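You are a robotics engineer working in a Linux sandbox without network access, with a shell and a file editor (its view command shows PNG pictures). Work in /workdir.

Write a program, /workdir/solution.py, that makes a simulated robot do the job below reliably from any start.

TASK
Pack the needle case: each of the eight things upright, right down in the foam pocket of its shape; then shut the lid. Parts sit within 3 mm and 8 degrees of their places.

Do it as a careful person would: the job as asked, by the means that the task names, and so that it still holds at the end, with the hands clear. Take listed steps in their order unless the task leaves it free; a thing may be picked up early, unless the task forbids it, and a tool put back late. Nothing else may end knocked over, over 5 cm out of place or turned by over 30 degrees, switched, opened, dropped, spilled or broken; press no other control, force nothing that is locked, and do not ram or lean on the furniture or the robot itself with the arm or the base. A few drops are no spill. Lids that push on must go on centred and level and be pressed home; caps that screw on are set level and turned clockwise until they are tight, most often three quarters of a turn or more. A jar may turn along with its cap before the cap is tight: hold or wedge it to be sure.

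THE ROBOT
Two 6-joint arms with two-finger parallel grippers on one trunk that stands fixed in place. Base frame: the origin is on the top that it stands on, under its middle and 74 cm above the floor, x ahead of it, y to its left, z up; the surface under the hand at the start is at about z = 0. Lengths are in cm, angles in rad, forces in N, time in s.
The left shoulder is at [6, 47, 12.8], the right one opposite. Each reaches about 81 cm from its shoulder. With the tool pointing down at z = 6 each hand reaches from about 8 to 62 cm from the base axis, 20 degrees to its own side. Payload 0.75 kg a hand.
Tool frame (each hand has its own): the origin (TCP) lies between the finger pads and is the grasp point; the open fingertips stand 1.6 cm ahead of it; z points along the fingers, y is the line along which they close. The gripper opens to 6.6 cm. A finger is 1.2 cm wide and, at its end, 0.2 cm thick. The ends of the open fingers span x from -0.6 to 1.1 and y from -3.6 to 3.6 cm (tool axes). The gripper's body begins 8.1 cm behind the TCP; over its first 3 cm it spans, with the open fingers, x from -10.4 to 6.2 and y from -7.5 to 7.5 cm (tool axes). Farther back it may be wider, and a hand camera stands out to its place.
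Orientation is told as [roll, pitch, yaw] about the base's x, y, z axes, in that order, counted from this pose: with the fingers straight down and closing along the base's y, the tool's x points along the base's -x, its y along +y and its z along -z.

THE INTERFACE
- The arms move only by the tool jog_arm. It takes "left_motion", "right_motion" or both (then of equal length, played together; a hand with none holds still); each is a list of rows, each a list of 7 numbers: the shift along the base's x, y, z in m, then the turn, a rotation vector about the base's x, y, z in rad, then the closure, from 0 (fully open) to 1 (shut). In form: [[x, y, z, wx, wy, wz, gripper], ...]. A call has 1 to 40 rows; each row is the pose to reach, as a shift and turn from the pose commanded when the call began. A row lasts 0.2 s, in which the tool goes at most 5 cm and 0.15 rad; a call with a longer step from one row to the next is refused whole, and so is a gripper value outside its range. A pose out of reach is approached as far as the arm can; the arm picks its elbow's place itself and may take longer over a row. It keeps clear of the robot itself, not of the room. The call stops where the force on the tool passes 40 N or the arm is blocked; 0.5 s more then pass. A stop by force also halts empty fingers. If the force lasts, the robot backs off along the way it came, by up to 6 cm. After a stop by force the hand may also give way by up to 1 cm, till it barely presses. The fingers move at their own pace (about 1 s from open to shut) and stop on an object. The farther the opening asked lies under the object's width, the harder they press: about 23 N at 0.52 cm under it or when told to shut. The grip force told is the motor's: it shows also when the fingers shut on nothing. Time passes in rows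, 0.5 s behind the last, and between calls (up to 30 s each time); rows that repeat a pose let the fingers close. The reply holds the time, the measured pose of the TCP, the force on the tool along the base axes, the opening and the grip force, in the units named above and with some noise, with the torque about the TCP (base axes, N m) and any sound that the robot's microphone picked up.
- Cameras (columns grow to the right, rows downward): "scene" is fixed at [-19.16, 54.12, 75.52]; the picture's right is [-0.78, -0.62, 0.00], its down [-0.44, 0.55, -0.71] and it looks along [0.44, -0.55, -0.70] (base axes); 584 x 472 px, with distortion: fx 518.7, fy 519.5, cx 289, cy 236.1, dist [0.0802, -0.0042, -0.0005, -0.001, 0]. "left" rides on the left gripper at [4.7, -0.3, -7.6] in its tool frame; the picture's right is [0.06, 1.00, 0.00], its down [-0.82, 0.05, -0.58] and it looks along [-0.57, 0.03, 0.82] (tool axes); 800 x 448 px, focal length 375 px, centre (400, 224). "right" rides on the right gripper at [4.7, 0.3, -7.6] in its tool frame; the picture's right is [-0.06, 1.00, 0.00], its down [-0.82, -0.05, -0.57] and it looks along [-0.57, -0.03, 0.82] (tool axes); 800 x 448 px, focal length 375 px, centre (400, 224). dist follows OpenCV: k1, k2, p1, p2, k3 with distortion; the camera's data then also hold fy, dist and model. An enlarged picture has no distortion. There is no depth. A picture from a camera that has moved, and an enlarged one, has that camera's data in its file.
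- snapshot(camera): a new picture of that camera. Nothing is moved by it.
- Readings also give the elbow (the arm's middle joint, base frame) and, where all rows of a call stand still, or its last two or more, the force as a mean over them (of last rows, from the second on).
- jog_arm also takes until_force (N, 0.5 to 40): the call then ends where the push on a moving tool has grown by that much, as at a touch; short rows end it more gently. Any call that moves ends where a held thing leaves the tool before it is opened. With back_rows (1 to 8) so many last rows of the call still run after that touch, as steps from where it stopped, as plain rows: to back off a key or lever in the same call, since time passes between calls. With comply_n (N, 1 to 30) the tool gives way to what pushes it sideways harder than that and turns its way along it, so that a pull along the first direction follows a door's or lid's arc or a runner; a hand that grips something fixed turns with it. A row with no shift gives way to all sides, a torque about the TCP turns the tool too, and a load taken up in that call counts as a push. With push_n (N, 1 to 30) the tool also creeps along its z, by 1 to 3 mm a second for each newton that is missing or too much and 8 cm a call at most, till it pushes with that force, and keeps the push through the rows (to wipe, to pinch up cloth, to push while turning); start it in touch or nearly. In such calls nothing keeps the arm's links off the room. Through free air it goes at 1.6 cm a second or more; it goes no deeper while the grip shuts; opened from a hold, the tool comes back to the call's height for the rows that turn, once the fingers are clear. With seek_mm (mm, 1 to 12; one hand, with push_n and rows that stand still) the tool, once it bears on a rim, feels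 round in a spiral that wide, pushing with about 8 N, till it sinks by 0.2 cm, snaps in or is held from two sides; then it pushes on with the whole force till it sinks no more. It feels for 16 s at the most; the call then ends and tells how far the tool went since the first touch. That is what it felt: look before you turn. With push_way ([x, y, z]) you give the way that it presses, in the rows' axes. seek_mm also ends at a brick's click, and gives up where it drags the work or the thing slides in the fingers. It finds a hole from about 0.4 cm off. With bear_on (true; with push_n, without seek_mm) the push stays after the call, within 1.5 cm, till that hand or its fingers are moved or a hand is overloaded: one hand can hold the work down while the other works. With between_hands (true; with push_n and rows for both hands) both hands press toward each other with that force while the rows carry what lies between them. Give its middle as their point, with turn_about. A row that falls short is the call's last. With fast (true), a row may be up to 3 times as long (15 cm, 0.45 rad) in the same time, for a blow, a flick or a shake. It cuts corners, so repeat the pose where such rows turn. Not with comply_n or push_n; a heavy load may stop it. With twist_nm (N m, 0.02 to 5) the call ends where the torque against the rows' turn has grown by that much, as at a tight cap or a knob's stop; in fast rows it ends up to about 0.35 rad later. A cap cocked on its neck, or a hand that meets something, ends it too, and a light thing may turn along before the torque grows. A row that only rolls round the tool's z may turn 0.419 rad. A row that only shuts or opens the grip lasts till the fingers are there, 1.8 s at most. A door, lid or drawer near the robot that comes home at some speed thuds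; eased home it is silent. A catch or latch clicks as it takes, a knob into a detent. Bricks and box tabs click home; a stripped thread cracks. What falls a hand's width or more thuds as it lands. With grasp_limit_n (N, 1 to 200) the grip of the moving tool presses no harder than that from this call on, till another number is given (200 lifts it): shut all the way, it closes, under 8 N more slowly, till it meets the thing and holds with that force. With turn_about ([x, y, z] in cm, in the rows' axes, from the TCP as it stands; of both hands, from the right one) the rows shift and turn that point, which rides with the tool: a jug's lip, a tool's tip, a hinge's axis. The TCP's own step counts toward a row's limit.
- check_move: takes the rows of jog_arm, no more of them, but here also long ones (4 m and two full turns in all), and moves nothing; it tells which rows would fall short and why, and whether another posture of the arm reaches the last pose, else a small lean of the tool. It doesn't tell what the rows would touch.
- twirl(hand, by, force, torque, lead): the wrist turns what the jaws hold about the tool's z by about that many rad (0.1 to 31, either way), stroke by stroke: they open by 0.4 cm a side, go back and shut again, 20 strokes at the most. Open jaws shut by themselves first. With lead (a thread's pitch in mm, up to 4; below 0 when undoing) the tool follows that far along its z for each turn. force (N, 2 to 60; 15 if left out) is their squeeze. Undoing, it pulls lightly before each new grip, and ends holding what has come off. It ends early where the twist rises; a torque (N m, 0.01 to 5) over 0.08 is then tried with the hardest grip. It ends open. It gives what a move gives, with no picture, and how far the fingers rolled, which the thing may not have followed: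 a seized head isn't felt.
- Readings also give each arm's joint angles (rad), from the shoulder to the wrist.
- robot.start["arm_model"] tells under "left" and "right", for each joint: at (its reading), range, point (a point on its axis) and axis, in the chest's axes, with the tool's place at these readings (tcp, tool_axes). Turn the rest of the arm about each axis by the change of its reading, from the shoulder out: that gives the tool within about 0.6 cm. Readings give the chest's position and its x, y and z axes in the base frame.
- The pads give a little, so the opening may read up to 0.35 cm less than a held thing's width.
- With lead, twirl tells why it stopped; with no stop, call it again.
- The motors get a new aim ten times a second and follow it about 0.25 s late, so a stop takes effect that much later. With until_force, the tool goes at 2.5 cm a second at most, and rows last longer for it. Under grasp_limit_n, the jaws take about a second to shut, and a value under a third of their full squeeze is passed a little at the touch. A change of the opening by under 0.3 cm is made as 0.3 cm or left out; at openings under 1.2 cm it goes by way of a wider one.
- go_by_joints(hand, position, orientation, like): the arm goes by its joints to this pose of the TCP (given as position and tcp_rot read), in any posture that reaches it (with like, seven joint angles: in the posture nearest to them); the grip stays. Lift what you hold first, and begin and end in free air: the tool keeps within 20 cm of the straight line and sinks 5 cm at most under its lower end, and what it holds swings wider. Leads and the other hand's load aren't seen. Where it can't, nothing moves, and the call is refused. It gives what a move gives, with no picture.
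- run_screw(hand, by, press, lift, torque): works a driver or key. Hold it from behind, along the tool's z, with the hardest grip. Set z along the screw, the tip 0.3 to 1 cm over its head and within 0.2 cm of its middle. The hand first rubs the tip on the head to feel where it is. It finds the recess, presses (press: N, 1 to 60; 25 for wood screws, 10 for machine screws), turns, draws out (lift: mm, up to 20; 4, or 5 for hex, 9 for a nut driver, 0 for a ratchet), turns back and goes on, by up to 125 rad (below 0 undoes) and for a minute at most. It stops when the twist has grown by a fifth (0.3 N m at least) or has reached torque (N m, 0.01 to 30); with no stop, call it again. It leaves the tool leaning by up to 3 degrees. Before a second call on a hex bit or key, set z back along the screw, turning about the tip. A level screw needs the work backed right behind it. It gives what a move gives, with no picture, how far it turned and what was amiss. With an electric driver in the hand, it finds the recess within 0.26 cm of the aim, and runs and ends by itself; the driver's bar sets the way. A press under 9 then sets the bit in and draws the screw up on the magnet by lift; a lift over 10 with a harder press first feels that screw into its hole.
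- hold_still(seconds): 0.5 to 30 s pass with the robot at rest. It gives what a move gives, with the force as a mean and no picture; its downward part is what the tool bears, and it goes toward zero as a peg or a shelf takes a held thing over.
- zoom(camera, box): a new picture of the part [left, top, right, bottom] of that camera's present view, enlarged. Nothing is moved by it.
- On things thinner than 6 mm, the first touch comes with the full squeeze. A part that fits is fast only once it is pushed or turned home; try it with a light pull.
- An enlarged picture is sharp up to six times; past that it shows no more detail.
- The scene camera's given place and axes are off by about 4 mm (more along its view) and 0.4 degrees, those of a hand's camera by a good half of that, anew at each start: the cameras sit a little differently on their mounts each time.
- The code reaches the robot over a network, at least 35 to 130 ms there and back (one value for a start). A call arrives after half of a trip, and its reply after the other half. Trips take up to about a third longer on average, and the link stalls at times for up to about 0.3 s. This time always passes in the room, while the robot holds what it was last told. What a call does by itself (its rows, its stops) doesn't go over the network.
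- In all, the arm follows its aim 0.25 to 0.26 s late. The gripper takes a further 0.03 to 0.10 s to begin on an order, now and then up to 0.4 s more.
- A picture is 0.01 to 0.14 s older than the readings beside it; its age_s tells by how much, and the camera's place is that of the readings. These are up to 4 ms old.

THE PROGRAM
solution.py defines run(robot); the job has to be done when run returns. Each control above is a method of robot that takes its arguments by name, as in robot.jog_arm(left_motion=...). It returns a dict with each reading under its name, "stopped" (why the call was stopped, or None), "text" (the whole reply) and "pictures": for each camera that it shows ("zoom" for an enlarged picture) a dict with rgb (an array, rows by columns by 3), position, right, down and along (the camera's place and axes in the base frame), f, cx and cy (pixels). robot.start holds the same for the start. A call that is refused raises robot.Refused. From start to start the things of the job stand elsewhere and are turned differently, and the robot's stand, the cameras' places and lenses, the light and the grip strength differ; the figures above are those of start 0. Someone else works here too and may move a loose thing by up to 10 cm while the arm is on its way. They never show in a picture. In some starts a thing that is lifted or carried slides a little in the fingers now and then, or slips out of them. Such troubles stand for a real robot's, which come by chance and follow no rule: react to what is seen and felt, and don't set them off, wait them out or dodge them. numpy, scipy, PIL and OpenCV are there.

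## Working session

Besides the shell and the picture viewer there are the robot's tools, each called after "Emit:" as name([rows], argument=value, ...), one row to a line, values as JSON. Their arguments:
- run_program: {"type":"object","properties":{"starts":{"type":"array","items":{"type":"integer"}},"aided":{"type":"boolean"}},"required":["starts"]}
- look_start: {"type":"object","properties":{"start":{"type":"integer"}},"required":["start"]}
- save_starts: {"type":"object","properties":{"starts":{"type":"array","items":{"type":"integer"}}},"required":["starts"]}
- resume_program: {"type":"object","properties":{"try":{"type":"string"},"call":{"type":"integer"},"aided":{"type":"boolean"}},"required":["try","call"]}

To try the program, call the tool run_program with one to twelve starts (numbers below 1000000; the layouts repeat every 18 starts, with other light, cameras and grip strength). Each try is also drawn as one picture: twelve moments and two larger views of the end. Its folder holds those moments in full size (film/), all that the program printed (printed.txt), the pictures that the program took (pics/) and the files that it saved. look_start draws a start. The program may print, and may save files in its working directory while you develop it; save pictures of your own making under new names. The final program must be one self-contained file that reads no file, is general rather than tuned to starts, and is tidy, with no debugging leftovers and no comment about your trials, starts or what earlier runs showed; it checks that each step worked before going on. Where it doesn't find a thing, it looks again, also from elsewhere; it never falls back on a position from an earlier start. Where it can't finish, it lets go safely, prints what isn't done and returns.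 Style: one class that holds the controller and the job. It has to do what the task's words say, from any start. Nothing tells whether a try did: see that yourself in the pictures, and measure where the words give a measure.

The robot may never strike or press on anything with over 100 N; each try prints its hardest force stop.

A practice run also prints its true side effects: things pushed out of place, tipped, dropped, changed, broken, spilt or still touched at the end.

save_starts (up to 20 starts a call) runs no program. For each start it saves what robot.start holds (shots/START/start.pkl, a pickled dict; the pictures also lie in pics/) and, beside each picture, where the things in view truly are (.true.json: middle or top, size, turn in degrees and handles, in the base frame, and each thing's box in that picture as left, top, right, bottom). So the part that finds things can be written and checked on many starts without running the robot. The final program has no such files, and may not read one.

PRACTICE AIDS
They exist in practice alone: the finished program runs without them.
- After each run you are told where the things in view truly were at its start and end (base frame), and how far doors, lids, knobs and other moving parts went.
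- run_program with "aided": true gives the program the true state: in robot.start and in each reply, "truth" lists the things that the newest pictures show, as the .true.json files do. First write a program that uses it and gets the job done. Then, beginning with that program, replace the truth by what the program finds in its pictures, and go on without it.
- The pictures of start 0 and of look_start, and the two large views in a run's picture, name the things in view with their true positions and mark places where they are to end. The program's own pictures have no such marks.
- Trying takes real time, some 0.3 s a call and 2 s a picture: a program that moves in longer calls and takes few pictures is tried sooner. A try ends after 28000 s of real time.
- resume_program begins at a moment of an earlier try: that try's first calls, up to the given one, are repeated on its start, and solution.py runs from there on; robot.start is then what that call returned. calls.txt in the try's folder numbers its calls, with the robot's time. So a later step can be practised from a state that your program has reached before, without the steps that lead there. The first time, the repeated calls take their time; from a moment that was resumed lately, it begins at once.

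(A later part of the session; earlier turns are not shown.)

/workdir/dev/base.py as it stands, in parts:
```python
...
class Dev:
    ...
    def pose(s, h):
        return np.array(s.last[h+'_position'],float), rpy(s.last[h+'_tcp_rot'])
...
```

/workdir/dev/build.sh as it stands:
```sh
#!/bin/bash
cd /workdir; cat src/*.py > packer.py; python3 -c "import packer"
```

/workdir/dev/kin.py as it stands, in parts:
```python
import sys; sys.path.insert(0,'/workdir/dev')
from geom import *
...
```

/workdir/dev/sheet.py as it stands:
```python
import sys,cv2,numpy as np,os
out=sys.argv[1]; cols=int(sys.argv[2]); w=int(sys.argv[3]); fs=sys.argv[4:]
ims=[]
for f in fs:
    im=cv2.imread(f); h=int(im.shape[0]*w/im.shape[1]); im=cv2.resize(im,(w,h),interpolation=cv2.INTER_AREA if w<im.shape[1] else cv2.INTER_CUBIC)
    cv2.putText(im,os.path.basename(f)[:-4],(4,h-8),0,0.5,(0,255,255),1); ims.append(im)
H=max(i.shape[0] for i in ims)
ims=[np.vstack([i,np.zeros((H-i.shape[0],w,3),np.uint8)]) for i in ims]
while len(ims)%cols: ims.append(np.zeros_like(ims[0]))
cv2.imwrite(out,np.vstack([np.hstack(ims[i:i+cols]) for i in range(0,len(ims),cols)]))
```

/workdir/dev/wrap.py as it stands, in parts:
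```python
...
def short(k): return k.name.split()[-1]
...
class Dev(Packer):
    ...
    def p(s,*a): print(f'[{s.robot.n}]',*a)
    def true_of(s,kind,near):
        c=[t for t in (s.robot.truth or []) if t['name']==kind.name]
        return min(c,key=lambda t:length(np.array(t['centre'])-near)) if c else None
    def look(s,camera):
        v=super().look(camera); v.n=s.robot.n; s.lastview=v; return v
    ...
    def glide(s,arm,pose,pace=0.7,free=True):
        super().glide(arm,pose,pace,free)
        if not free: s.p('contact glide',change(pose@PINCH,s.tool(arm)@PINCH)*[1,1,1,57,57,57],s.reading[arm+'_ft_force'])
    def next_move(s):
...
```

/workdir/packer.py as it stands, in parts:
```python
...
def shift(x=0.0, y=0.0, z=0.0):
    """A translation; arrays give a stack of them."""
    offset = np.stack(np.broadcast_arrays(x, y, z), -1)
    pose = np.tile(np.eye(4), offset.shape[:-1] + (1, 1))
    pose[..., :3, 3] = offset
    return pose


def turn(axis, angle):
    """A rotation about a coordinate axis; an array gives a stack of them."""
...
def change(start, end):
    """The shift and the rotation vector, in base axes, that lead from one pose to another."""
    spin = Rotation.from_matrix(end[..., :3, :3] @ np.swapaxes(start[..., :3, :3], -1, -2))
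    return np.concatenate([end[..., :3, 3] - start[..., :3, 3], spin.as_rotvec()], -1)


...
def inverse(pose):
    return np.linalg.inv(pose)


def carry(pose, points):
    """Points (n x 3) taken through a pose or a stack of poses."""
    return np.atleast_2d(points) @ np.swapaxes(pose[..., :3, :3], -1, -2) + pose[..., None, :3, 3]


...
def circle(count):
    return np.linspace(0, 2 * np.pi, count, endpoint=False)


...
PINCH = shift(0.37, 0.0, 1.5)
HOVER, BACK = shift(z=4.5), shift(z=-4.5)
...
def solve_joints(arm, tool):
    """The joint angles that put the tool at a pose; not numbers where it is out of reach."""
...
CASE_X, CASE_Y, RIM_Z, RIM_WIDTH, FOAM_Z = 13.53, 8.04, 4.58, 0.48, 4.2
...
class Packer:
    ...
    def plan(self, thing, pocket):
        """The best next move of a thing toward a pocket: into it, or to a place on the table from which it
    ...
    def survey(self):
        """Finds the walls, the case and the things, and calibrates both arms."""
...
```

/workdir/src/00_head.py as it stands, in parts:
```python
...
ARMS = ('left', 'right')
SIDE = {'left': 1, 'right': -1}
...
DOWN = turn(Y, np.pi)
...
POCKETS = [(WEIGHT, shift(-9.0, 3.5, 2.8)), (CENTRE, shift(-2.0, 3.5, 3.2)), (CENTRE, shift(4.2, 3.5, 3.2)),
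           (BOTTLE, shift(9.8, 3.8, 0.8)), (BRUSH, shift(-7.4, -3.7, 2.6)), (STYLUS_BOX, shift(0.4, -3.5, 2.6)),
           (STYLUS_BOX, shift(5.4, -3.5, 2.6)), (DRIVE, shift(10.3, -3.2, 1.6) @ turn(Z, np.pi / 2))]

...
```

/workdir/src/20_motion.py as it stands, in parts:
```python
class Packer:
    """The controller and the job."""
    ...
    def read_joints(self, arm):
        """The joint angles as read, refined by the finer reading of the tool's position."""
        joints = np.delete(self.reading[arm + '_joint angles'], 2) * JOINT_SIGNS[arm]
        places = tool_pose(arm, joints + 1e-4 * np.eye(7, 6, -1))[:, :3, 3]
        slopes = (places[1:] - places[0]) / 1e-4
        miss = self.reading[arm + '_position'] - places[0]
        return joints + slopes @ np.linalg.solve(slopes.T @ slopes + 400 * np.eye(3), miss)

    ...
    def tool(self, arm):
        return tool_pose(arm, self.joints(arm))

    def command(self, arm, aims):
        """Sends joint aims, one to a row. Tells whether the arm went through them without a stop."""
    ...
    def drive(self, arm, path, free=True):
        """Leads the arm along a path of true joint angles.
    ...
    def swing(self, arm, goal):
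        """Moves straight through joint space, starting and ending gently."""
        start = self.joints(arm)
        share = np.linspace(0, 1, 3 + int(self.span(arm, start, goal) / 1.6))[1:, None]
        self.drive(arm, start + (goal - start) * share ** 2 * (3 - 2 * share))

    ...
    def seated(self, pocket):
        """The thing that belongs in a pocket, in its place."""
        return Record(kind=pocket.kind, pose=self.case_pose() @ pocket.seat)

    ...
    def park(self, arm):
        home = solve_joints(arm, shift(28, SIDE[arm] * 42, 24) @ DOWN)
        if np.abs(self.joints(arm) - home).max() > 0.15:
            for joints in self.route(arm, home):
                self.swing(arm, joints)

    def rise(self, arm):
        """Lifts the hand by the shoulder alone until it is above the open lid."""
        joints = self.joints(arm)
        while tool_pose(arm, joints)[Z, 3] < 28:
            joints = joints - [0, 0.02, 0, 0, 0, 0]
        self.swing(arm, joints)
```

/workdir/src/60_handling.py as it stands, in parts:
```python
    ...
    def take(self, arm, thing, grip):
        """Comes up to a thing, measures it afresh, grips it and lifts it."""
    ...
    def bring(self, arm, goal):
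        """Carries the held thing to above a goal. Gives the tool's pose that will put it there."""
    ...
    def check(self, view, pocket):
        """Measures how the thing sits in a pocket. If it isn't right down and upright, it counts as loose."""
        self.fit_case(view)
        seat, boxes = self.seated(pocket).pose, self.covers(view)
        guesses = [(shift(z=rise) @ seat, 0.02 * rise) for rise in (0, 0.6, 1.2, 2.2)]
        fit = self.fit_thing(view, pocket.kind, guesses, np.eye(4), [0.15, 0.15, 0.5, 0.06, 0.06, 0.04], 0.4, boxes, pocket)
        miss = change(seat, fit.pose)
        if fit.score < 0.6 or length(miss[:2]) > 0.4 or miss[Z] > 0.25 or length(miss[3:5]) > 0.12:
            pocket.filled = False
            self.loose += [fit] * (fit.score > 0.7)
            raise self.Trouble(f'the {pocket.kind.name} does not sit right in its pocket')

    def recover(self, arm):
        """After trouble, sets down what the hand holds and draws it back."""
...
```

```bash
cd /workdir; head -c 7000 runs/006_start0/printed.txt; cd runs/006_start0; ls d*.jpg; python3 ../../dev/sheet.py ../../v/a.png 3 640 $(ls d*.jpg | tail -12)
```

```text
[5] case scene True 314 345 cam [ 0.   -0.   -0.32 -0.12  0.36  0.  ] case [-0.64  0.07 -1.08]
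[8] case left True 465 493 cam [ 0.03 -0.   -0.7   1.45 -0.15 -0.39] case [ 0.13 -0.39 -0.02]
[12] case left True 488 521 cam [-0.35  0.2  -0.   -0.33 -0.05 -0.65] case [ 0.16 -0.09 -0.07]
[15] case left True 527 539 cam [-0.01 -0.02 -0.03 -0.14  0.05  0.04] case [-0.06 -0.08  0.02]
[18] case left True 491 532 cam [-0.03 -0.01 -0.04 -0.02 -0.05 -0.01] case [ 0.04 -0.04 -0.01]
[21] case left True 484 516 cam [-0.04  0.   -0.02  0.02 -0.03 -0.01] case [ 0.01 -0.01 -0.  ]
[23] case left True 440 485 cam [-0.05 -0.   -0.03  0.05 -0.1   0.01] case [ 0.01 -0.01  0.  ]
[27] case right True 401 424 cam [-0.14  0.26  0.26 -1.43 -1.5   2.59] case [-0.16 -0.09 -0.2 ]
[30] case right True 317 332 cam [ 0.09  0.08  0.03  0.07 -0.32 -0.06] case [0.01 0.   0.03]
[32] case right True 373 381 cam [ 0.14 -0.09  0.03  0.31 -0.06  0.27] case [0.11 0.05 0.15]
[35] case right True 433 456 cam [-0.02  0.02  0.   -0.01  0.02 -0.02] case [-0.01 -0.01 -0.02]
[37] case right True 480 494 cam [ 0.02  0.02 -0.01 -0.17  0.04  0.03] case [ 0.03 -0.    0.08]
[39] case right True 475 504 cam [-0.03 -0.01 -0.   -0.1   0.    0.05] case [-0.   -0.02  0.02]
[42] case scene True 314 343 cam [ 0.03  0.04 -0.07 -0.06  0.02  0.01] case [-0. -0.  0.]
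[42] obs scene drive(9.5,3.7 0.93/1.0 err0.1) weight(27.0,-27.0 0.92/1.0 err0.2) brush(12.0,-15.6 0.91/1.0 err0.6) centre(13.8,31.2 0.88/1.0 err0.2) centre(52.5,-32.4 0.86/1.0 err0.3) box(27.2,-46.2 0.86/1.0 err0.3) box(20.5,26.7 0.85/1.0 err0.2) bottle(10.0,17.3 0.84/1.0 err0.2)
[42] bias [  -0.01    0.33   -0.05    0.6     1.67    1.38    1.16    0.52   -0.86   -2.69    1.07   -3.79    8.39  -22.47   55.62    0.38    0.15    0.12   -3.71   17.51    0.38    0.17    0.18    0.06
   -2.16   -3.45   67.99   -0.01    0.67   -0.55 2821.91  379.     13.77    0.      0.      0.      0.      0.      0.  ] [ 0.15  0.17  0.21  0.07  0.12  0.54  0.15  0.21  0.22  0.12  0.14  0.56  4.86  4.7   4.24  0.12  0.3   0.41  4.19  3.81  6.16  0.12  0.3   0.41 37.13 37.48 24.82  0.38  0.38  0.27  6.67  4.55  0.17
  4.    4.    4.    0.12  0.12  0.12]
[42] === MOVE drive left 4.3 direct w 1.6 lean 5
[46] case left True 62 69 cam [ 0.01  0.03 -0.04  0.06  0.07  0.06] case [-0.02  0.    0.04]
[46] obs left brush(12.1,-15.9 0.94/0.9 err0.3) drive(9.4,3.7 0.93/0.9 err0.2)
[48] settle 1 [ 0.11 -0.01  0.05]
[49] settle 1 [ 0.06  0.06 -0.06]
[50] contact glide [ 0.    0.05  0.02  0.17 -0.19  0.03] [1.7, 3.1, 2.7]
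[50] settle 0 [-0.   -0.05 -0.02]
[53] case left True 57 65 cam [ 0.    0.   -0.03  0.03  0.04  0.03] case [-0.   -0.    0.01]
[53] held drive gap 1.5 score 0.88 d [-0.43  0.05  0.06 -0.91 -0.97 -0.06] err [-0.22 -0.14 -0.21] tilt 0.9 vs 1
[57] case left True 121 138 cam [-0.02 -0.05  0.03  0.01  0.    0.03] case [-0.02  0.01  0.03]
[57] held drive gap 1.5 score 0.87 d [ 0.04  0.06 -0.09 -0.07  2.37  0.41] err [-0.14 -0.04 -0.25] tilt 2.5 vs 1
[61] settle 4 [ 0.01  0.02 -0.05]
[62] contact glide [ 0.07  0.28  1.51 -0.12 -0.18  0.07] [-1.2, 3.3, 18.3]
[65] case left True 125 144 cam [ 0.   -0.01  0.02  0.01 -0.01  0.  ] case [-0.03  0.03  0.  ]
[65] held drive gap 1.5 score 0.92 d [ -0.06  -0.05  -0.28   0.17 -15.63   0.48] err [-0.18  0.04 -0.18] tilt 15.6 vs 15
[69] case left True 122 136 cam [-0.03  0.01  0.    0.07 -0.07  0.03] case [ 0.01 -0.01 -0.07]
[69] held drive gap 1.5 score 0.93 d [-0.05 -0.07 -0.02  0.16 -0.26 -1.  ] err [-0.26  0.13 -0.19] tilt 0.1 vs 1
[73] settle 4 [ 0.01 -0.05  0.03]
[74] contact glide [ 0.1  -0.41  2.17 -1.41 -0.66 -0.04] [-4.1, 4.8, 19.6]
[77] case left True 108 124 cam [-0.01  0.   -0.01  0.02 -0.04 -0.  ] case [-0.   -0.03 -0.04]
[77] held drive gap 1.5 score 0.90 d [-0.2   0.01 -0.21  0.4   2.59 -0.25] err [-0.3   0.18 -0.17] tilt 2.7 vs 2
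Trying again: the left hand has no room for the music drive.
[80] held drive gap 1.5 score 0.92 d [-0.22  0.01  0.17 -0.11 -5.24  0.9 ] err [-0.27  0.33 -0.39] tilt 5.1 vs 1
[82] settle 2 [ 0.08  0.04 -0.03]
[83] contact glide [-0.02  0.08 -0.   -0.01 -0.17  0.06] [7.2, -5.1, 1.2]
[85] === MOVE box right 2.7 direct w 3.2 lean 0
[89] obs right box(27.5,-46.2 0.80/1.0 err0.0)
[90] settle 0 [-0.1   0.03  0.25]
[91] settle 1 [-0.08 -0.08 -0.11]
[92] contact glide [-0.04 -0.03  0.02 -0.01  0.1   0.11] [1.1, 1.3, 4.7]
[92] settle 0 [ 0.04  0.03 -0.02]
[95] held box gap 3.1 score 0.75 d [-0.1   0.06 -0.09  0.27 -0.08  0.13] err [ 0.01  0.04 -0.02] tilt 0.2 vs 0
[97] case right True 89 104 cam [-0.04  0.01  0.02 -0.02 -0.03 -0.03] case [ 0.01 -0.01  0.04]
[97] held box gap 3.1 score 0.83 d [ 0.04 -0.    0.19 -0.31 -0.04 -0.12] err [-0.24  0.12 -0.03] tilt 1.1 vs 1
[103] settle 6 [ 0.02 -0.01  0.36]
[104] contact glide [-0.06  0.03  0.59  0.11 -0.09  0.04] [-1.3, -1.6, 6.2]
[107] case right True 99 117 cam [-0.01  0.    0.02 -0.02 -0.02 -0.01] case [ 0.01 -0.    0.06]
[107] CHECK box True 0.93 [-0.05  0.05 -0.05  0.31 -0.28 -0.08] true [ 0.2  -0.06  0.  ] 0
[107] === MOVE box left 4.1 direct w 3.2 lean 15
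[112] obs left box(20.3,26.6 0.84/1.0 err0.3)
[114] settle 1 [-0.08 -0.02 -0.38]
[115] settle 1 [ 0.03 -0.04  0.16]
[116] contact glide [-0.07 -0.13 -0.09 -0.21  0.27 -0.13] [0.5, -1.5, 3.8]
[117] settle 1 [ 0.02  0.08 -0.04]
[120] held box gap 3.1 score 0.81 d [-0.1  -0.05  0.04  0.09 -1.02  0.08] err [-0.32  0.17 -0.02] tilt 0.8 vs 0
[125] case left True 115 124 cam [ 0.02  0.03 -0.01 -0.01 -0.04  0.03] case [ 0.   -0.02 -0.03]
[125] held box gap 3.1 score 0.82 d [ 0.11  0.05 -0.02  0.31  0.64  0.05] err [-0.22  0.09  0.01] tilt 1.4 vs 2
[129] settle 4 [ 0.02  0.04 -0.05]
[130] contact glide [-0.07 -0.08  0.46 -0.71 -0.33  0.06] [0.6, -3.4, 7.7]
[133] case left True 137 141 cam [-0.   -0.   -0.01 -0.02 -0.03  0.  ] case [ 0.    0.02 -0.03]
[133] CHECK box True 0.86 [ 0.12  0.04  0.1   1.06 -2.76 -0.08] true [ 0.15 -0.16  0.  ] 0
[133] === MOVE bottle left 2.9 direct w 1.6 lean 25
[138] obs left bottle(9.9,17.2 0.93/1.0 err0.2)
[140] settle 1 [-0.08  0.01 -0.09]
[141] settle 1 [0.04 0.05 0.28]
[142] contact glide [ 0.1  -0.06  0.07 -0.04 -0.19 -0.09] [0.0, -1.2, 3.5]
[144] settle 2 [-0.03  0.09 -0.31]
[147] held bottle gap 1.46 score 0.93 d [-0.25 -0.04  0.35 -0.1  -0.62 -0.04] err [-0.26  0.05 -0.1 ] tilt 1.0 vs 0
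[152] case left True 54 54 cam [-0.   -0.   -0.01  0.    0.01 -0.01] case [0. 0. 0.]
[152] held bottle gap 1.46 score 0.73 d [-0.09  0.06  0.29  0.07 -0.05  0.13] err [-0.21  0.1  -0.36] tilt 0.1 vs 1
[156] settle 4 [-0.01  0.02  0.04]
[157] contact glide [ 0.   -0.08  0.45 -0.04  0.05 -0.33] [-1.1, -1.2, 3.7]
[160] case left True 63 63 cam [ 0.    0.    0.    0.01  0.   -0.  ] case [-0.   -0.01  0.05]
[160] CHECK bottle False 0.92 [ 0.03 -0.03  0.45  0.62  0.17 -0.03] true [ 0.25 -0.19  0.4 ] 0
Traceback (most recent call last):
  File "solution.py", line 7, in run
    d.pack()
    ~~~~~~^^
  File "/workdir/packer.py", line 1305, in pack
    self.insert(move.arm, pocket)
    ~~~~~~~~~~~^^^^^^^^^^^^^^^^^^
d0008_case.jpg
d0012_case.jpg
d0015_case.jpg
d0018_case.jpg
d0021_case.jpg
d0023_case.jpg
d0027_case.jpg
d0030_case.jpg
d0032_case.jpg
d0035_case.jpg
d0037_case.jpg
d0039_case.jpg
d0042_case.jpg
d0042_obs.jpg
d0046_obs.jpg
d0053_held.jpg
d0057_held.jpg
d0065_held.jpg
d0069_held.jpg
d0077_held.jpg
d0080_held.jpg
d0089_obs.jpg
d0095_held.jpg
d0097_held.jpg
d0107_check.jpg
d0112_obs.jpg
d0120_held.jpg
d0125_held.jpg
d0133_check.jpg
d0138_obs.jpg
d0147_held.jpg
d0152_held.jpg
d0160_check.jpg
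```

View /workdir/v/a.png

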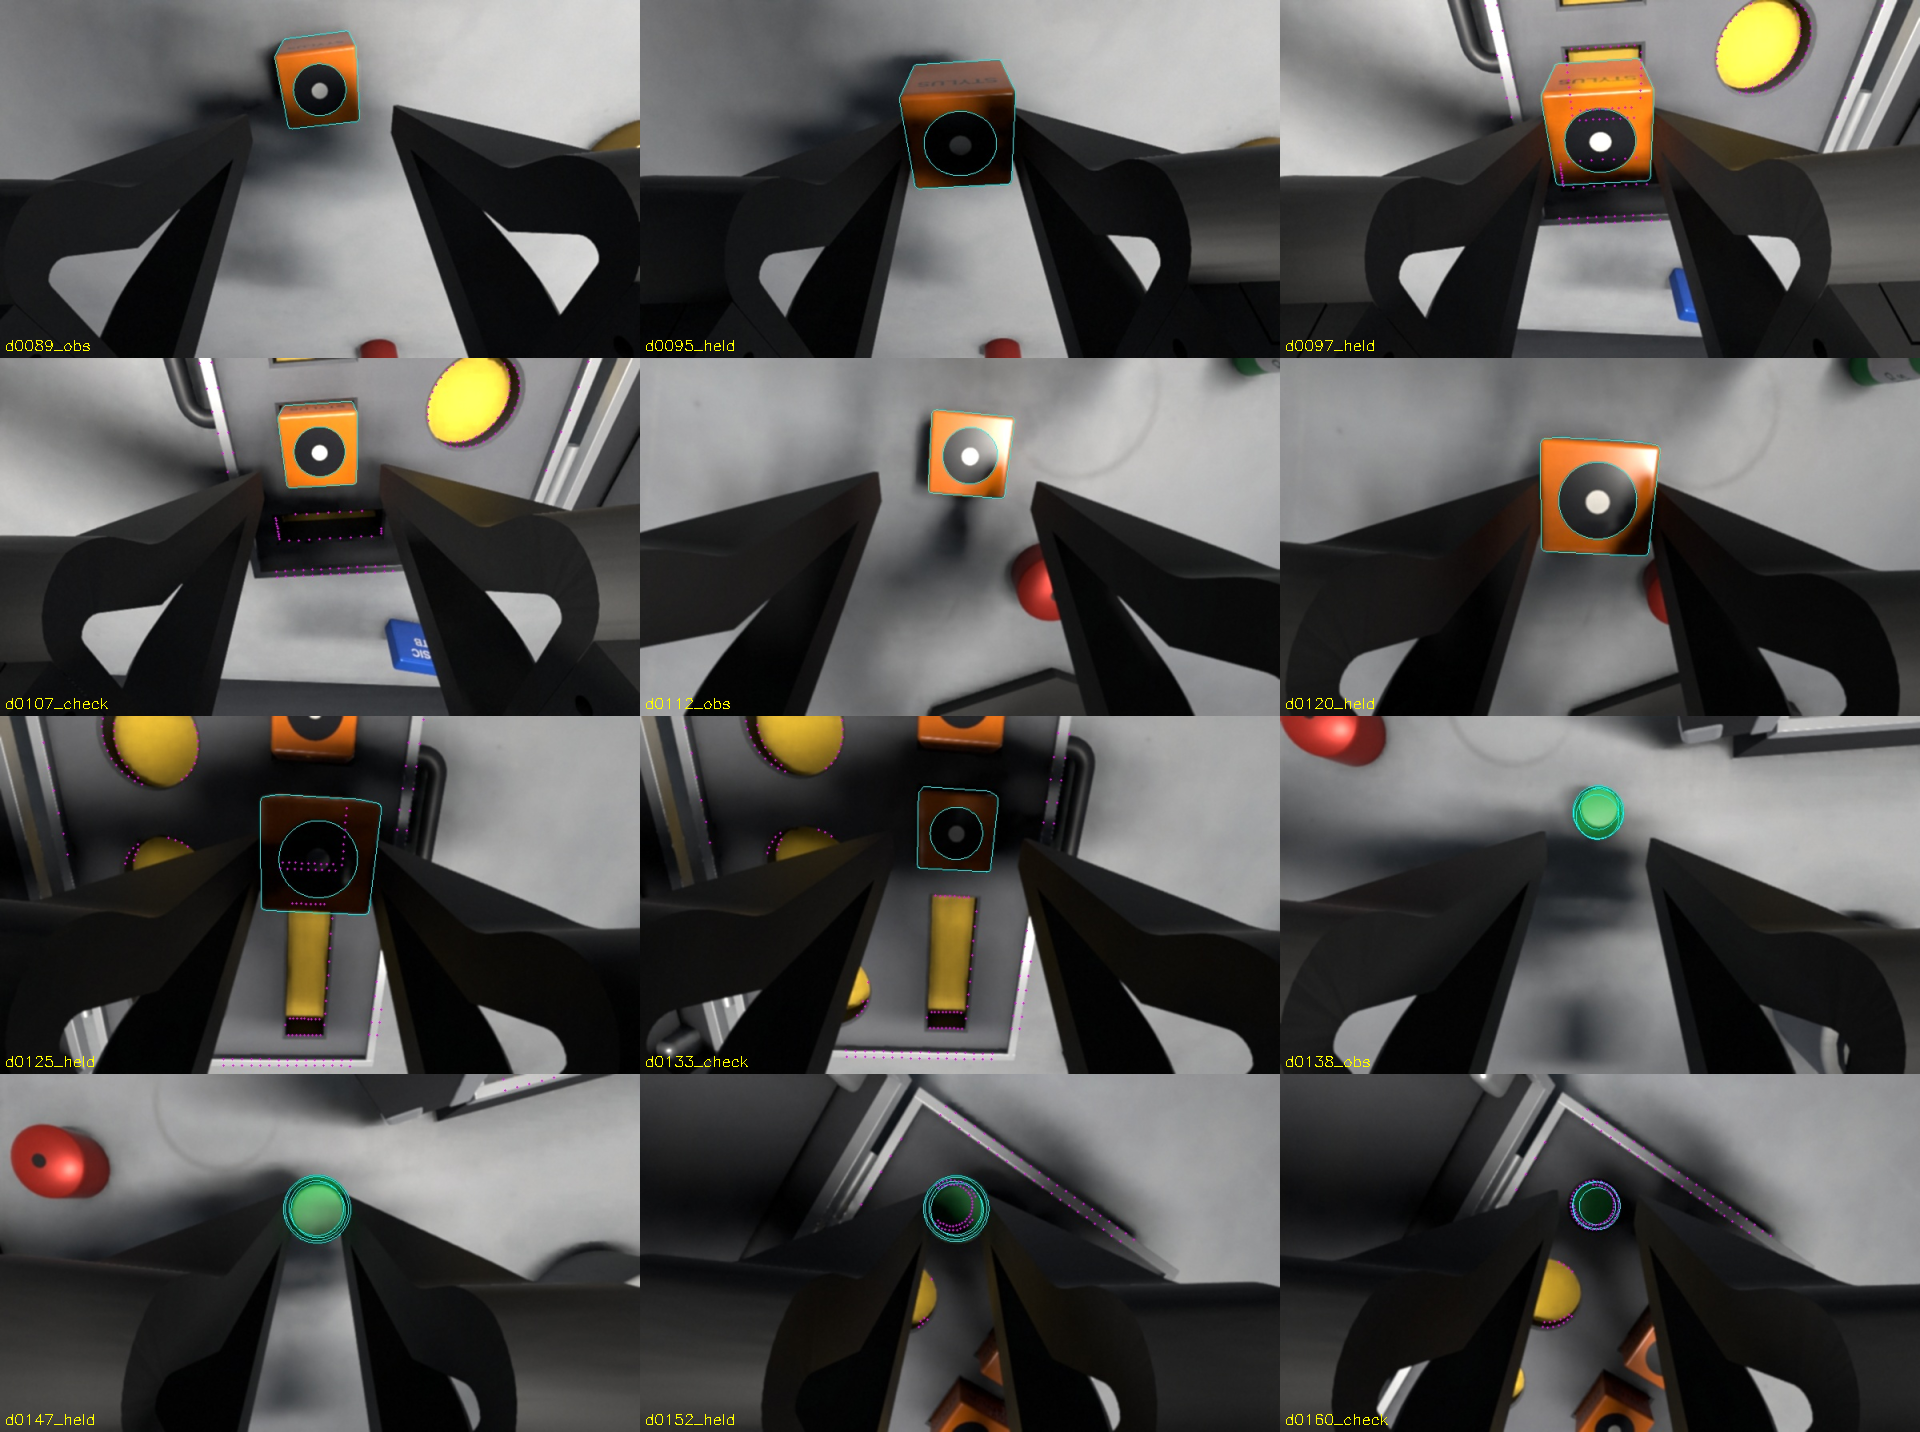

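```bash
cd /workdir/runs/006_start0; python3 - <<'E'
import cv2,numpy as np
ims=[cv2.resize(cv2.imread(f)[0:330,240:560],None,fx=1.5,fy=1.5,interpolation=cv2.INTER_CUBIC) for f in ('d0046_obs.jpg','d0053_held.jpg','d0057_held.jpg','d0069_held.jpg')]
cv2.imwrite('../../v/a.png',np.hstack(ims))
E
grep -o '"[^"]*"' /workdir/start0/pics/000_scene.json | sort -u | head -30; ls /workdir/start0 /workdir/start0/pics
```

```text
"age_s"
"along"
"cx"
"cy"
"dist"
"down"
"f"
"fy"
"model"
"position"
"radial"
"right"
/workdir/start0:
pics

/workdir/start0/pics:
000_left.json
000_left.png
000_right.json
000_right.png
000_scene.json
000_scene.png
```

View /workdir/v/a.png

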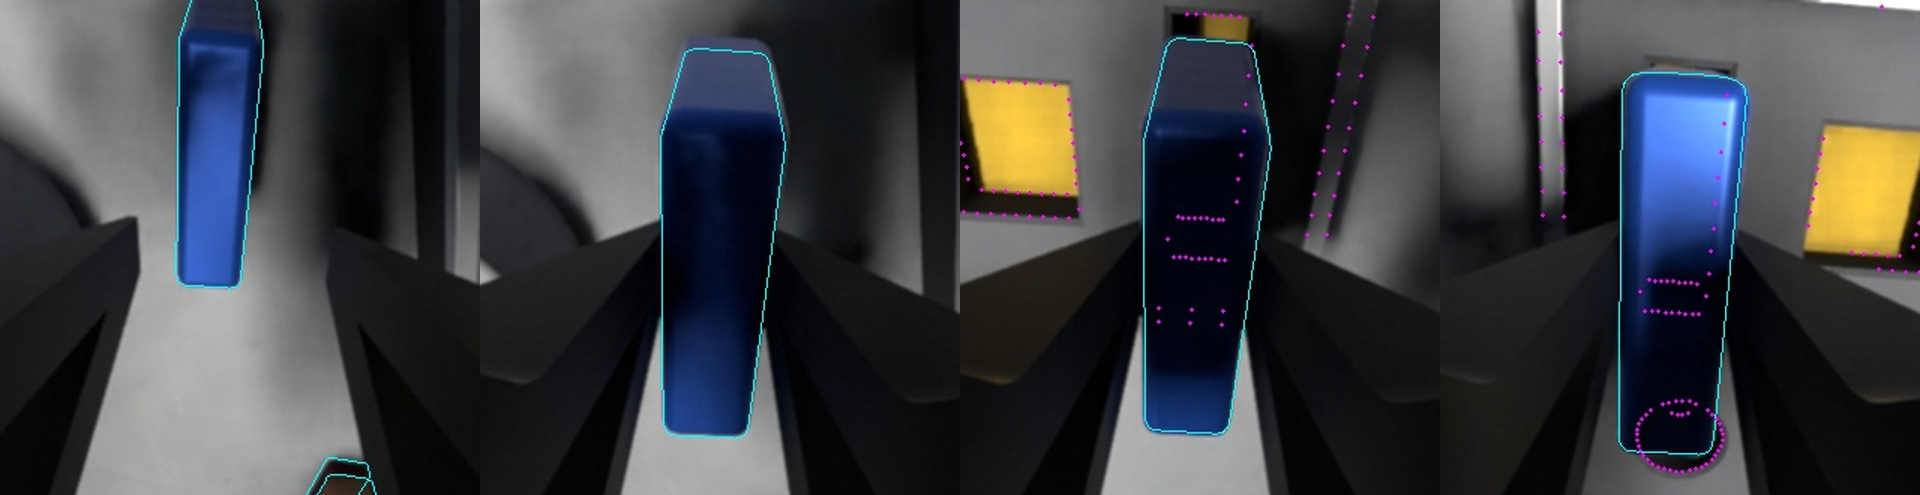

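```bash
cd /workdir; sed -i 's/            self.loose += \[fit\] \* (fit.score > 0.7)/            if fit.score > 0.7:\n                self.loose.append(fit)/' src/60_handling.py; dev/build.sh
cat >> dev/wrap.py <<'E'
def truecase(T):
    c=[t for t in T if t['name']=='needle case'][0]; return shift(*c['centre'][:2])@turn(Z,np.radians(c['yaw']))@shift(0,1.4)
E
cat > solution.py <<'E'
import sys; sys.path.insert(0,'/workdir/dev')
from wrap import *
class E(Dev):
    def settle(s,*a,**k): return Packer.settle(s,*a,**k)
    def glide(s,*a,**k): return Packer.glide(s,*a,**k)
    def fit_case(s,*a,**k): return Packer.fit_case(s,*a,**k)
    def measure_held(s,*a,**k): return Packer.measure_held(s,*a,**k)
    def insert(s,arm,pocket):
        depth = FOAM_Z - pocket.seat[Z, 3]; C=truecase(s.robot.start['truth']); S=C@pocket.seat@shift(z=pocket.kind.half[2])
        for off in [(0,0),(.15,0),(-.15,0),(0,.15),(0,-.15),(.28,0),(-.28,0),(0,.28),(0,0)]:
            seat=s.seated(pocket); pose=s.bring(arm,seat); d=seat.pose[:3,:3]@[*off,0]; pose=shift(*d)@pose
            s.settle(arm, shift(z=depth + 0.5) @ pose, 0.06); out=''
            def tr():
                s.look(arm); t=s.true_of(pocket.kind,S[:3,3])
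                return '%s t%d'%(carry(inverse(S),t['centre'])[0],t['tilt']) if t else '?'
            a=tr(); zs=np.arange(depth+.2,-.6,-.3)
            for z in zs:
                q=solve_joints(arm,shift(z=z)@pose); s.drive(arm,q[None],free=False)
                m=seat.pose[:3,:3].T@change(shift(z=z)@pose@PINCH,s.tool(arm)@PINCH)[:3]; out+=' %.2f'%m[2]
                if m[2]>.75: break
            s.p(short(pocket.kind),off,'true',a,'lag',out,'lat',m[:2],'F',s.reading[arm+'_ft_force'],'end',tr())
            s.glide(arm,HOVER@pose,.5)
        Dev.insert(s,arm,pocket)
def run(robot):
    d=E(robot)
    try:
        d.survey()
        for k in (7,3,5,1):
            pk=d.pockets[k]; m=min([d.plan(t,pk) for t in d.loose if t.kind is pk.kind],key=lambda m:m.price)
            try: d.take(m.arm,m.thing,m.grip); d.insert(m.arm,pk)
            except d.Trouble as t: print(t); d.recover(m.arm)
    except Exception: traceback.print_exc(file=sys.stdout)
E
```

```text
(no output)
```

Emit:
run_program(starts=[0], aided=true)

```text
start 0: the program ran to its end; ended at 997 s after 825 calls; force stops 0; side effects: none; picture: runs/007_start0/film.png
truly, at the start (base frame, cm): needle case middle [28.6, 2.3, 2.3], turned 8.0 degrees; record weight middle [27.2, -27.0, 2.0], turned -143.0 degrees; record centre middle [13.9, 31.0, 1.3], turned 77.0 degrees; record centre middle [52.8, -32.4, 1.3], turned 29.0 degrees; stylus cleaner bottle middle [10.1, 17.2, 2.8], turned -143.0 degrees; record brush middle [12.3, -16.1, 1.7], turned -110.0 degrees; stylus box middle [20.6, 26.5, 1.7], turned 18.0 degrees; stylus box middle [27.5, -46.2, 1.7], turned -157.0 degrees; music drive middle [9.6, 3.6, 2.2], turned 170.0 degrees; needle case lid middle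 [26.5, 17.3, 11.6], turned to 110.0 degrees (shut 0.0, open 110.0)
truly, at the end (base frame, cm): needle case middle [28.6, 2.3, 2.3], turned 8.0 degrees; record weight middle [27.2, -27.0, 2.0], turned -143.0 degrees; record centre middle [26.0, 6.8, 4.5], turned 47.0 degrees; record centre middle [52.8, -32.4, 1.3], turned 29.0 degrees; record brush middle [12.3, -16.1, 1.7], turned -110.0 degrees; stylus box middle [17.5, 21.6, 1.7], turned 22.0 degrees; stylus box middle [29.3, 0.3, 4.3], turned -172.0 degrees; music drive middle [39.1, 1.9, 4.0], turned 7.0 degrees; needle case lid middle [26.5, 17.3, 11.6], turned to 110.0 degrees (shut 0.0, open 110.0)
truly, parts that move: needle case lid turns from 0 (shut) to 110 (open) degrees: 110 at the start, 110 to 110 on the way, 110 at the end
0.33 0.02 0.19 0.24 0.28 0.36 0.42 lat [0.08 0.04] F [1.8, 1.3, 3.5] end [-0.08  0.04  0.1 ] t0
[568] box (0, 0.15) true [0.03 0.12 2.  ] t0 lag  0.03 0.00 0.26 0.55 0.84 lat [ 0.03 -0.04] F [-1.1, -4.0, 8.7] end [0.03 0.12 1.5 ] t1
[587] box (0, -0.15) true [ 0.07 -0.29  2.1 ] t0 lag  0.01 0.20 0.28 0.50 0.64 0.28 0.28 0.34 lat [0.03 0.23] F [-0.5, 0.4, 4.2] end [0.13 0.11 0.1 ] t0
[603] box (0.28, 0) true [0.14 0.21 2.2 ] t0 lag  -0.09 0.07 0.36 0.66 0.97 lat [0.14 0.16] F [1.9, 3.0, 12.7] end [0.45 0.26 1.6 ] t1
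[619] box (-0.28, 0) true [-0.41 -0.12  1.8 ] t0 lag  0.28 0.24 0.38 0.66 0.95 lat [0.13 0.25] F [2.9, 6.0, 11.3] end [-0.16  0.25  1.6 ] t1
[635] box (0, 0.28) true [-0.03  0.43  2.1 ] t0 lag  -0.10 0.08 0.37 0.66 0.94 lat [0.14 0.17] F [3.3, 5.1, 12.3] end [0.18 0.5  1.6 ] t1
[651] box (0, 0) true [-0.08  0.04  2.  ] t0 lag  -0.02 0.24 0.42 0.54 0.84 lat [0.08 0.09] F [2.0, 5.3, 11.2] end [0.13 0.11 1.5 ] t0
[660] CHECK box True 0.92 [ 0.02  0.02 -0.03  0.11 -0.25  0.  ] true [ 0.26 -0.06  0.  ] 0
[665] obs left centre(13.6,31.1 0.94/1.0 err0.3)
[687] centre (0, 0) true [-0.03  0.03  1.6 ] t1 lag  0.00 0.16 0.14 0.17 0.10 0.23 lat [0.03 0.04] F [2.4, -3.2, 5.6] end [0.07 0.02 0.  ] t1
[702] centre (0.15, 0) true [0.16 0.   1.5 ] t1 lag  -0.02 0.22 0.25 0.35 0.63 0.36 lat [-0.05 -0.05] F [-0.7, -0.7, 3.8] end [0.07 0.02 0.2 ] t1
[719] centre (-0.15, 0) true [-0.13  0.04  1.5 ] t1 lag  0.14 0.25 0.29 0.39 0.33 0.32 lat [ 0.11 -0.08] F [1.4, -0.2, 3.1] end [-0.05 -0.07  0.1 ] t1
[736] centre (0, 0.15) true [-0.03  0.03  1.8 ] t1 lag  0.05 -0.03 0.01 0.06 0.04 0.24 lat [-0.   -0.08] F [2.2, -2.4, 6.5] end [0.08 0.12 0.  ] t1
[753] centre (0, -0.15) true [-0.08 -0.27  1.6 ] t1 lag  0.06 0.18 0.22 0.45 0.63 0.80 lat [-0.    0.11] F [-1.3, 1.2, 13.1] end [ 0.05 -0.08  0.6 ] t7
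[770] centre (0.28, 0) true [ 0.26 -0.01  1.4 ] t0 lag  0.21 0.25 0.37 0.43 0.70 0.87 lat [-0.21 -0.05] F [-1.5, 0.9, 10.2] end [0.07 0.02 0.7 ] t2
[783] centre (-0.28, 0) true [-0.23  0.06  1.5 ] t1 lag  0.11 0.01 0.03 0.10 0.11 0.27 lat [ 0.15 -0.05] F [3.1, -2.2, 6.6] end [-0.13  0.04  0.  ] t1
[799] centre (0, 0.28) true [0.11 0.31 1.6 ] t1 lag  -0.06 0.05 0.14 0.21 0.25 0.28 lat [-0.09 -0.23] F [-0.9, -3.0, 3.9] end [-0.02  0.13  0.1 ] t1
[816] centre (0, 0) true [0.08 0.12 1.1 ] t1 lag  0.11 0.18 0.16 0.20 0.45 0.75 lat [-0.02 -0.13] F [-4.0, 6.5, 8.4] end [ 0.05 -0.08  0.  ] t1
[825] CHECK centre True 0.94 [ 0.02 -0.08 -0.1   0.63  0.77 -0.03] true [ 0.32 -0.18  0.  ] 0
```

```bash
cd /workdir; head -n 26 runs/007_start0/printed.txt | cut -c1-220
```

```text
[42] obs scene drive(9.5,3.7 0.93/1.0 err0.1) weight(27.0,-27.0 0.92/1.0 err0.3) brush(12.0,-15.7 0.92/1.0 err0.6) centre(13.8,31.1 0.88/1.0 err0.2) centre(52.5,-32.4 0.86/1.0 err0.3) box(27.2,-46.2 0.86/1.0 err0.3) box(
[46] obs left brush(12.1,-15.9 0.94/0.9 err0.3) drive(9.4,3.7 0.93/0.9 err0.2)
[75] drive (0, 0) true [0.15 0.03 3.3 ] t2 lag  0.28 0.52 0.51 0.61 0.57 0.54 0.58 0.56 0.55 0.65 0.59 0.63 lat [-0.16 -0.05] F [0.7, -1.3, 4.9] end [ 0.04 -0.06  0.3 ] t2
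[98] drive (0.15, 0) true [0.15 0.03 3.3 ] t2 lag  0.17 0.27 0.38 0.36 0.43 0.51 0.54 0.50 0.58 0.60 0.57 0.66 lat [-0.16 -0.02] F [-0.1, -0.7, 5.8] end [ 0.04 -0.06  0.3 ] t2
[116] drive (-0.15, 0) true [ 0.04 -0.06  3.5 ] t2 lag  -0.23 -0.02 0.17 0.01 0.16 0.34 0.47 -0.20 0.10 0.39 0.16 0.47 lat [-0.15 -0.07] F [5.3, -9.2, 3.1] end [-0.07 -0.14  0.3 ] t2
[139] drive (0, 0.15) true [0.28 0.21 3.3 ] t2 lag  -0.15 0.12 0.27 0.25 0.17 0.29 0.18 0.06 0.35 0.26 0.42 0.59 lat [-0.12 -0.1 ] F [2.9, -2.9, 7.1] end [0.06 0.04 0.3 ] t2
[162] drive (0, -0.15) true [ 0.21 -0.28  3.5 ] t2 lag  0.16 0.19 0.28 0.27 0.22 0.34 0.27 0.32 0.34 0.40 0.37 0.54 lat [-0.17  0.07] F [2.2, -5.3, 7.3] end [ 0.04 -0.06  0.3 ] t1
[185] drive (0.28, 0) true [0.37 0.1  3.2 ] t1 lag  -0.25 0.18 0.30 0.43 0.26 0.55 0.51 0.58 0.57 0.59 0.37 0.67 lat [-0.21  0.04] F [-9.3, 8.6, -0.6] end [ 0.14 -0.07  0.3 ] t2
[205] drive (-0.28, 0) true [-0.06 -0.04  3.3 ] t1 lag  0.02 0.15 0.20 0.38 0.51 0.60 0.52 0.52 0.79 lat [ 0.18 -0.06] F [1.1, 1.9, 10.2] end [-0.17 -0.13  1.7 ] t20
[232] drive (0, 0.28) true [-0.04  0.06  3.4 ] t1 lag  0.27 0.40 0.47 0.49 0.41 0.45 0.39 0.42 0.43 0.37 0.42 0.58 lat [-0.1  -0.18] F [3.3, -0.6, 7.6] end [-0.04  0.06  0.2 ] t1
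[253] drive (0, 0) true [-0.14  0.07  3.2 ] t7 lag  -0.03 -0.07 -0.12 0.21 0.05 0.34 0.51 0.55 0.56 0.76 lat [-0.08  0.01] F [2.9, -5.9, 7.8] end [-0.16 -0.03  1.  ] t7
[264] CHECK drive False 0.93 [ 0.   -0.18  0.33 -0.48  0.48 -0.61] true [ 0.3  -0.16  0.2 ] 0
the music drive does not sit right in its pocket
[271] obs left bottle(9.8,17.2 0.93/1.0 err0.3)
[306] bottle (0, 0) true [ 0.02 -0.02  4.8 ] t5 lag  0.23 0.22 0.27 0.11 0.19 0.15 0.25 0.29 0.25 0.25 0.31 0.29 0.30 0.34 0.45 lat [0.08 0.04] F [0.1, 0.3, 5.6] end [0.13 0.07 0.7 ] t5
[320] bottle (0.15, 0) true [ 0.12 -0.03  4.6 ] t7 lag  0.05 0.13 0.18 -0.01 0.18 0.47 0.78 lat [ 0.03 -0.04] F [-2.8, 0.0, 10.4] end [ 0.12 -0.03  3.3 ] t8
[343] bottle (-0.15, 0) true [-0.18  0.01  4.  ] t7 lag  0.21 0.19 0.19 0.19 0.03 0.28 0.19 0.07 0.14 0.30 0.56 0.78 lat [-0.06 -0.16] F [-1.9, -0.8, 10.3] end [-0.19 -0.09  1.2 ] t6
[369] bottle (0, 0.15) true [ 0.02 -0.02  4.6 ] t6 lag  0.12 0.27 0.20 0.33 0.27 0.24 0.23 0.29 0.37 0.32 0.27 0.29 0.45 0.69 0.79 lat [-0.03 -0.19] F [-1.0, -1.1, 8.6] end [-0.1 -0.1  1. ] t5
[386] bottle (0, -0.15) true [0.03 0.08 3.8 ] t6 lag  0.19 0.34 0.31 0.46 0.74 1.03 lat [ 0.   -0.14] F [-3.0, 0.5, 11.6] end [-0.01 -0.21  3.3 ] t6
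[400] bottle (0.28, 0) true [0.33 0.04 4.1 ] t6 lag  0.04 0.01 0.19 0.50 0.78 lat [ 0.   -0.14] F [-0.7, -4.1, 12.3] end [ 0.31 -0.06  3.4 ] t7
[423] bottle (-0.28, 0) true [-0.28  0.03  4.3 ] t5 lag  -0.18 -0.00 0.10 0.13 0.23 0.10 0.15 0.12 0.16 0.17 0.29 0.29 0.41 0.68 0.71 lat [ 0.23 -0.06] F [1.3, -1.1, 7.8] end [-0.08 -0.    0.6 ] t5
[445] bottle (0, 0.28) true [-0.15  0.21  5.  ] t5 lag  0.27 0.38 0.34 0.38 0.26 0.28 0.38 0.57 0.30 0.34 0.32 0.24 0.37 0.35 0.40 lat [ 0.02 -0.23] F [-0.2, -2.4, 3.8] end [-0.08 -0.    0.8 ] t5
[471] bottle (0, 0) true [ 0.1  -0.13  4.3 ] t6 lag  0.32 0.27 0.35 0.39 0.49 0.36 0.31 0.32 0.30 0.11 0.34 0.53 0.67 0.74 0.78 lat [-0.06 -0.08] F [-1.2, -3.0, 9.9] end [-0.1 -0.1  0.5] t4
[492] CHECK bottle False 0.87 [ 0.04  0.02  0.39 -0.03 -0.03 -0.  ] true [ 0.27 -0.1   0.4 ] 0
the stylus cleaner bottle does not sit right in its pocket
[498] obs right box(27.4,-46.2 0.79/1.0 err0.1)
```

```bash
cd /workdir; sed -i 's/shift(9.8, 3.8, 0.8)/shift(9.8, 3.8, 1.2)/; s/shift(10.3, -3.2, 1.6)/shift(10.3, -3.2, 1.8)/' src/00_head.py; dev/build.sh
cat > solution.py <<'E'
import sys; sys.path.insert(0,'/workdir/dev')
from wrap import *
def run(robot):
    d=Dev(robot); log=[]
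    for a in ARMS: d.rise(a)
    for a in ARMS: d.park(a)
    for arm in ARMS:
      for P in (shift(30,SIDE[arm]*25,27)@turn(Z,-SIDE[arm]*.7)@DOWN,shift(45,SIDE[arm]*8,29)@turn(Z,-SIDE[arm]*.7)@turn(Y,-.4)@DOWN):
        d.swing(arm,solve_joints(arm,P)); h=d.hands[arm]; a0=h.aim.copy()
        seq=np.r_[np.arange(0,36,3),np.arange(36,-36,-3),np.arange(-36,1,3)]*1e-3
        for k,sv in enumerate(seq):
            aim=a0+sv*np.array([.5,1,.8,.5,.5,.6])
            d.command(arm,np.array([aim,aim])); log.append((arm,aim,d.read_joints(arm),d.reading[arm+'_ft_force']))
        for k in range(3):
            d.command(arm,np.array([aim]*10)); log.append((arm,aim,d.read_joints(arm),d.reading[arm+'_ft_force']))
      d.swing(arm,solve_joints(arm,shift(28,SIDE[arm]*42,27)@DOWN))
    pickle.dump(log,open('log.pkl','wb'))
E
```

```text
(no output)
```

Emit:
run_program(starts=[0,22], aided=true)

```text
start 0: the program ran to its end; ended at 256 s after 218 calls; force stops 0; side effects: none; picture: runs/008_start0/film.png
truly, at the start (base frame, cm): needle case middle [28.6, 2.3, 2.3], turned 8.0 degrees; record weight middle [27.2, -27.0, 2.0], turned -143.0 degrees; record centre middle [13.9, 31.0, 1.3], turned 77.0 degrees; record centre middle [52.8, -32.4, 1.3], turned 29.0 degrees; stylus cleaner bottle middle [10.1, 17.2, 2.8], turned -143.0 degrees; record brush middle [12.3, -16.1, 1.7], turned -110.0 degrees; stylus box middle [20.6, 26.5, 1.7], turned 18.0 degrees; stylus box middle [27.5, -46.2, 1.7], turned -157.0 degrees; music drive middle [9.6, 3.6, 2.2], turned 170.0 degrees; needle case lid middle [26.5, 17.3, 11.6], turned to 110.0 degrees (shut 0.0, open 110.0)
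truly, at the end (base frame, cm): needle case middle [28.6, 2.3, 2.3], turned 8.0 degrees; record weight middle [27.2, -27.0, 2.0], turned -143.0 degrees; record centre middle [13.9, 31.0, 1.3], turned 77.0 degrees; record centre middle [52.8, -32.4, 1.3], turned 29.0 degrees; stylus cleaner bottle middle [10.1, 17.2, 2.8], turned -143.0 degrees; record brush middle [12.3, -16.1, 1.7], turned -110.0 degrees; stylus box middle [20.6, 26.5, 1.7], turned 18.0 degrees; stylus box middle [27.5, -46.2, 1.7], turned -157.0 degrees; music drive middle [9.6, 3.6, 2.2], turned 170.0 degrees; needle case lid middle [26.5, 17.3, 11.6], turned to 110.0 degrees (shut 0.0, open 110.0)
truly, parts that move: needle case lid turns from 0 (shut) to 110 (open) degrees: 110 at the start, 110 to 110 on the way, 110 at the end

start 22: the program ran to its end; ended at 257 s after 218 calls; force stops 0; side effects: none; picture: runs/008_start22/film.png
truly, at the start (base frame, cm): needle case middle [22.9, -1.2, 2.3], turned -158.0 degrees; record weight middle [40.1, -42.3, 2.0], turned -163.0 degrees; record centre middle [38.9, 20.9, 1.3], turned -167.0 degrees; record centre middle [28.0, -45.1, 1.3], turned -135.0 degrees; stylus cleaner bottle middle [23.8, 37.8, 2.8], turned -161.0 degrees; record brush middle [49.3, -9.8, 1.7], turned 84.0 degrees; stylus box middle [44.7, 32.5, 1.7], turned -119.0 degrees; stylus box middle [44.8, -26.4, 1.7], turned -36.0 degrees; music drive middle [50.7, 23.2, 2.2], turned 139.0 degrees; needle case lid middle [28.7, -15.3, 11.6], turned to 110.0 degrees (shut 0.0, open 110.0)
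truly, at the end (base frame, cm): needle case middle [22.9, -1.2, 2.3], turned -158.0 degrees; record weight middle [40.1, -42.3, 2.0], turned -163.0 degrees; record centre middle [38.9, 20.9, 1.3], turned -167.0 degrees; record centre middle [28.0, -45.1, 1.3], turned -135.0 degrees; stylus cleaner bottle middle [23.8, 37.8, 2.8], turned -161.0 degrees; record brush middle [49.3, -9.8, 1.7], turned 84.0 degrees; stylus box middle [44.7, 32.5, 1.7], turned -119.0 degrees; stylus box middle [44.8, -26.4, 1.7], turned -36.0 degrees; music drive middle [50.7, 23.2, 2.2], turned 139.0 degrees; needle case lid middle [28.7, -15.3, 11.6], turned to 110.0 degrees (shut 0.0, open 110.0)
truly, parts that move: needle case lid turns from 0 (shut) to 110 (open) degrees: 110 at the start, 110 to 110 on the way, 110 at the end
```

```bash
cd /workdir; python3 - <<'E'
import pickle,numpy as np,cv2
im=np.full((8*170,6*300,3),255,np.uint8); r=0
for run in ('008_start0','008_start22'):
    log=pickle.load(open(f'runs/{run}/log.pkl','rb')); n=len(log)//4
    for b in range(4):
        A=np.array([l[1] for l in log[b*n:(b+1)*n]]); Q=np.array([l[2] for l in log[b*n:(b+1)*n]])
        for j in range(6):
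            L=(A[:,j]-Q[:,j])*1e3; c=(L.max()+L.min())/2
            pts=np.c_[j*300+10+np.arange(n)*5.3,r*170+85-(L-c)*5].astype(np.int32)
            cv2.polylines(im,[pts],False,(0,0,0)); [cv2.circle(im,tuple(map(int,p)),2,(0,0,255),-1) for p in pts]
            cv2.putText(im,'j%d c%.0f +-%.1f'%(j,c,(L.max()-L.min())/2),(j*300+5,r*170+12),0,.45,(200,0,0))
        r+=1
cv2.imwrite('v/a.png',im)
E
```

```text
(no output)
```

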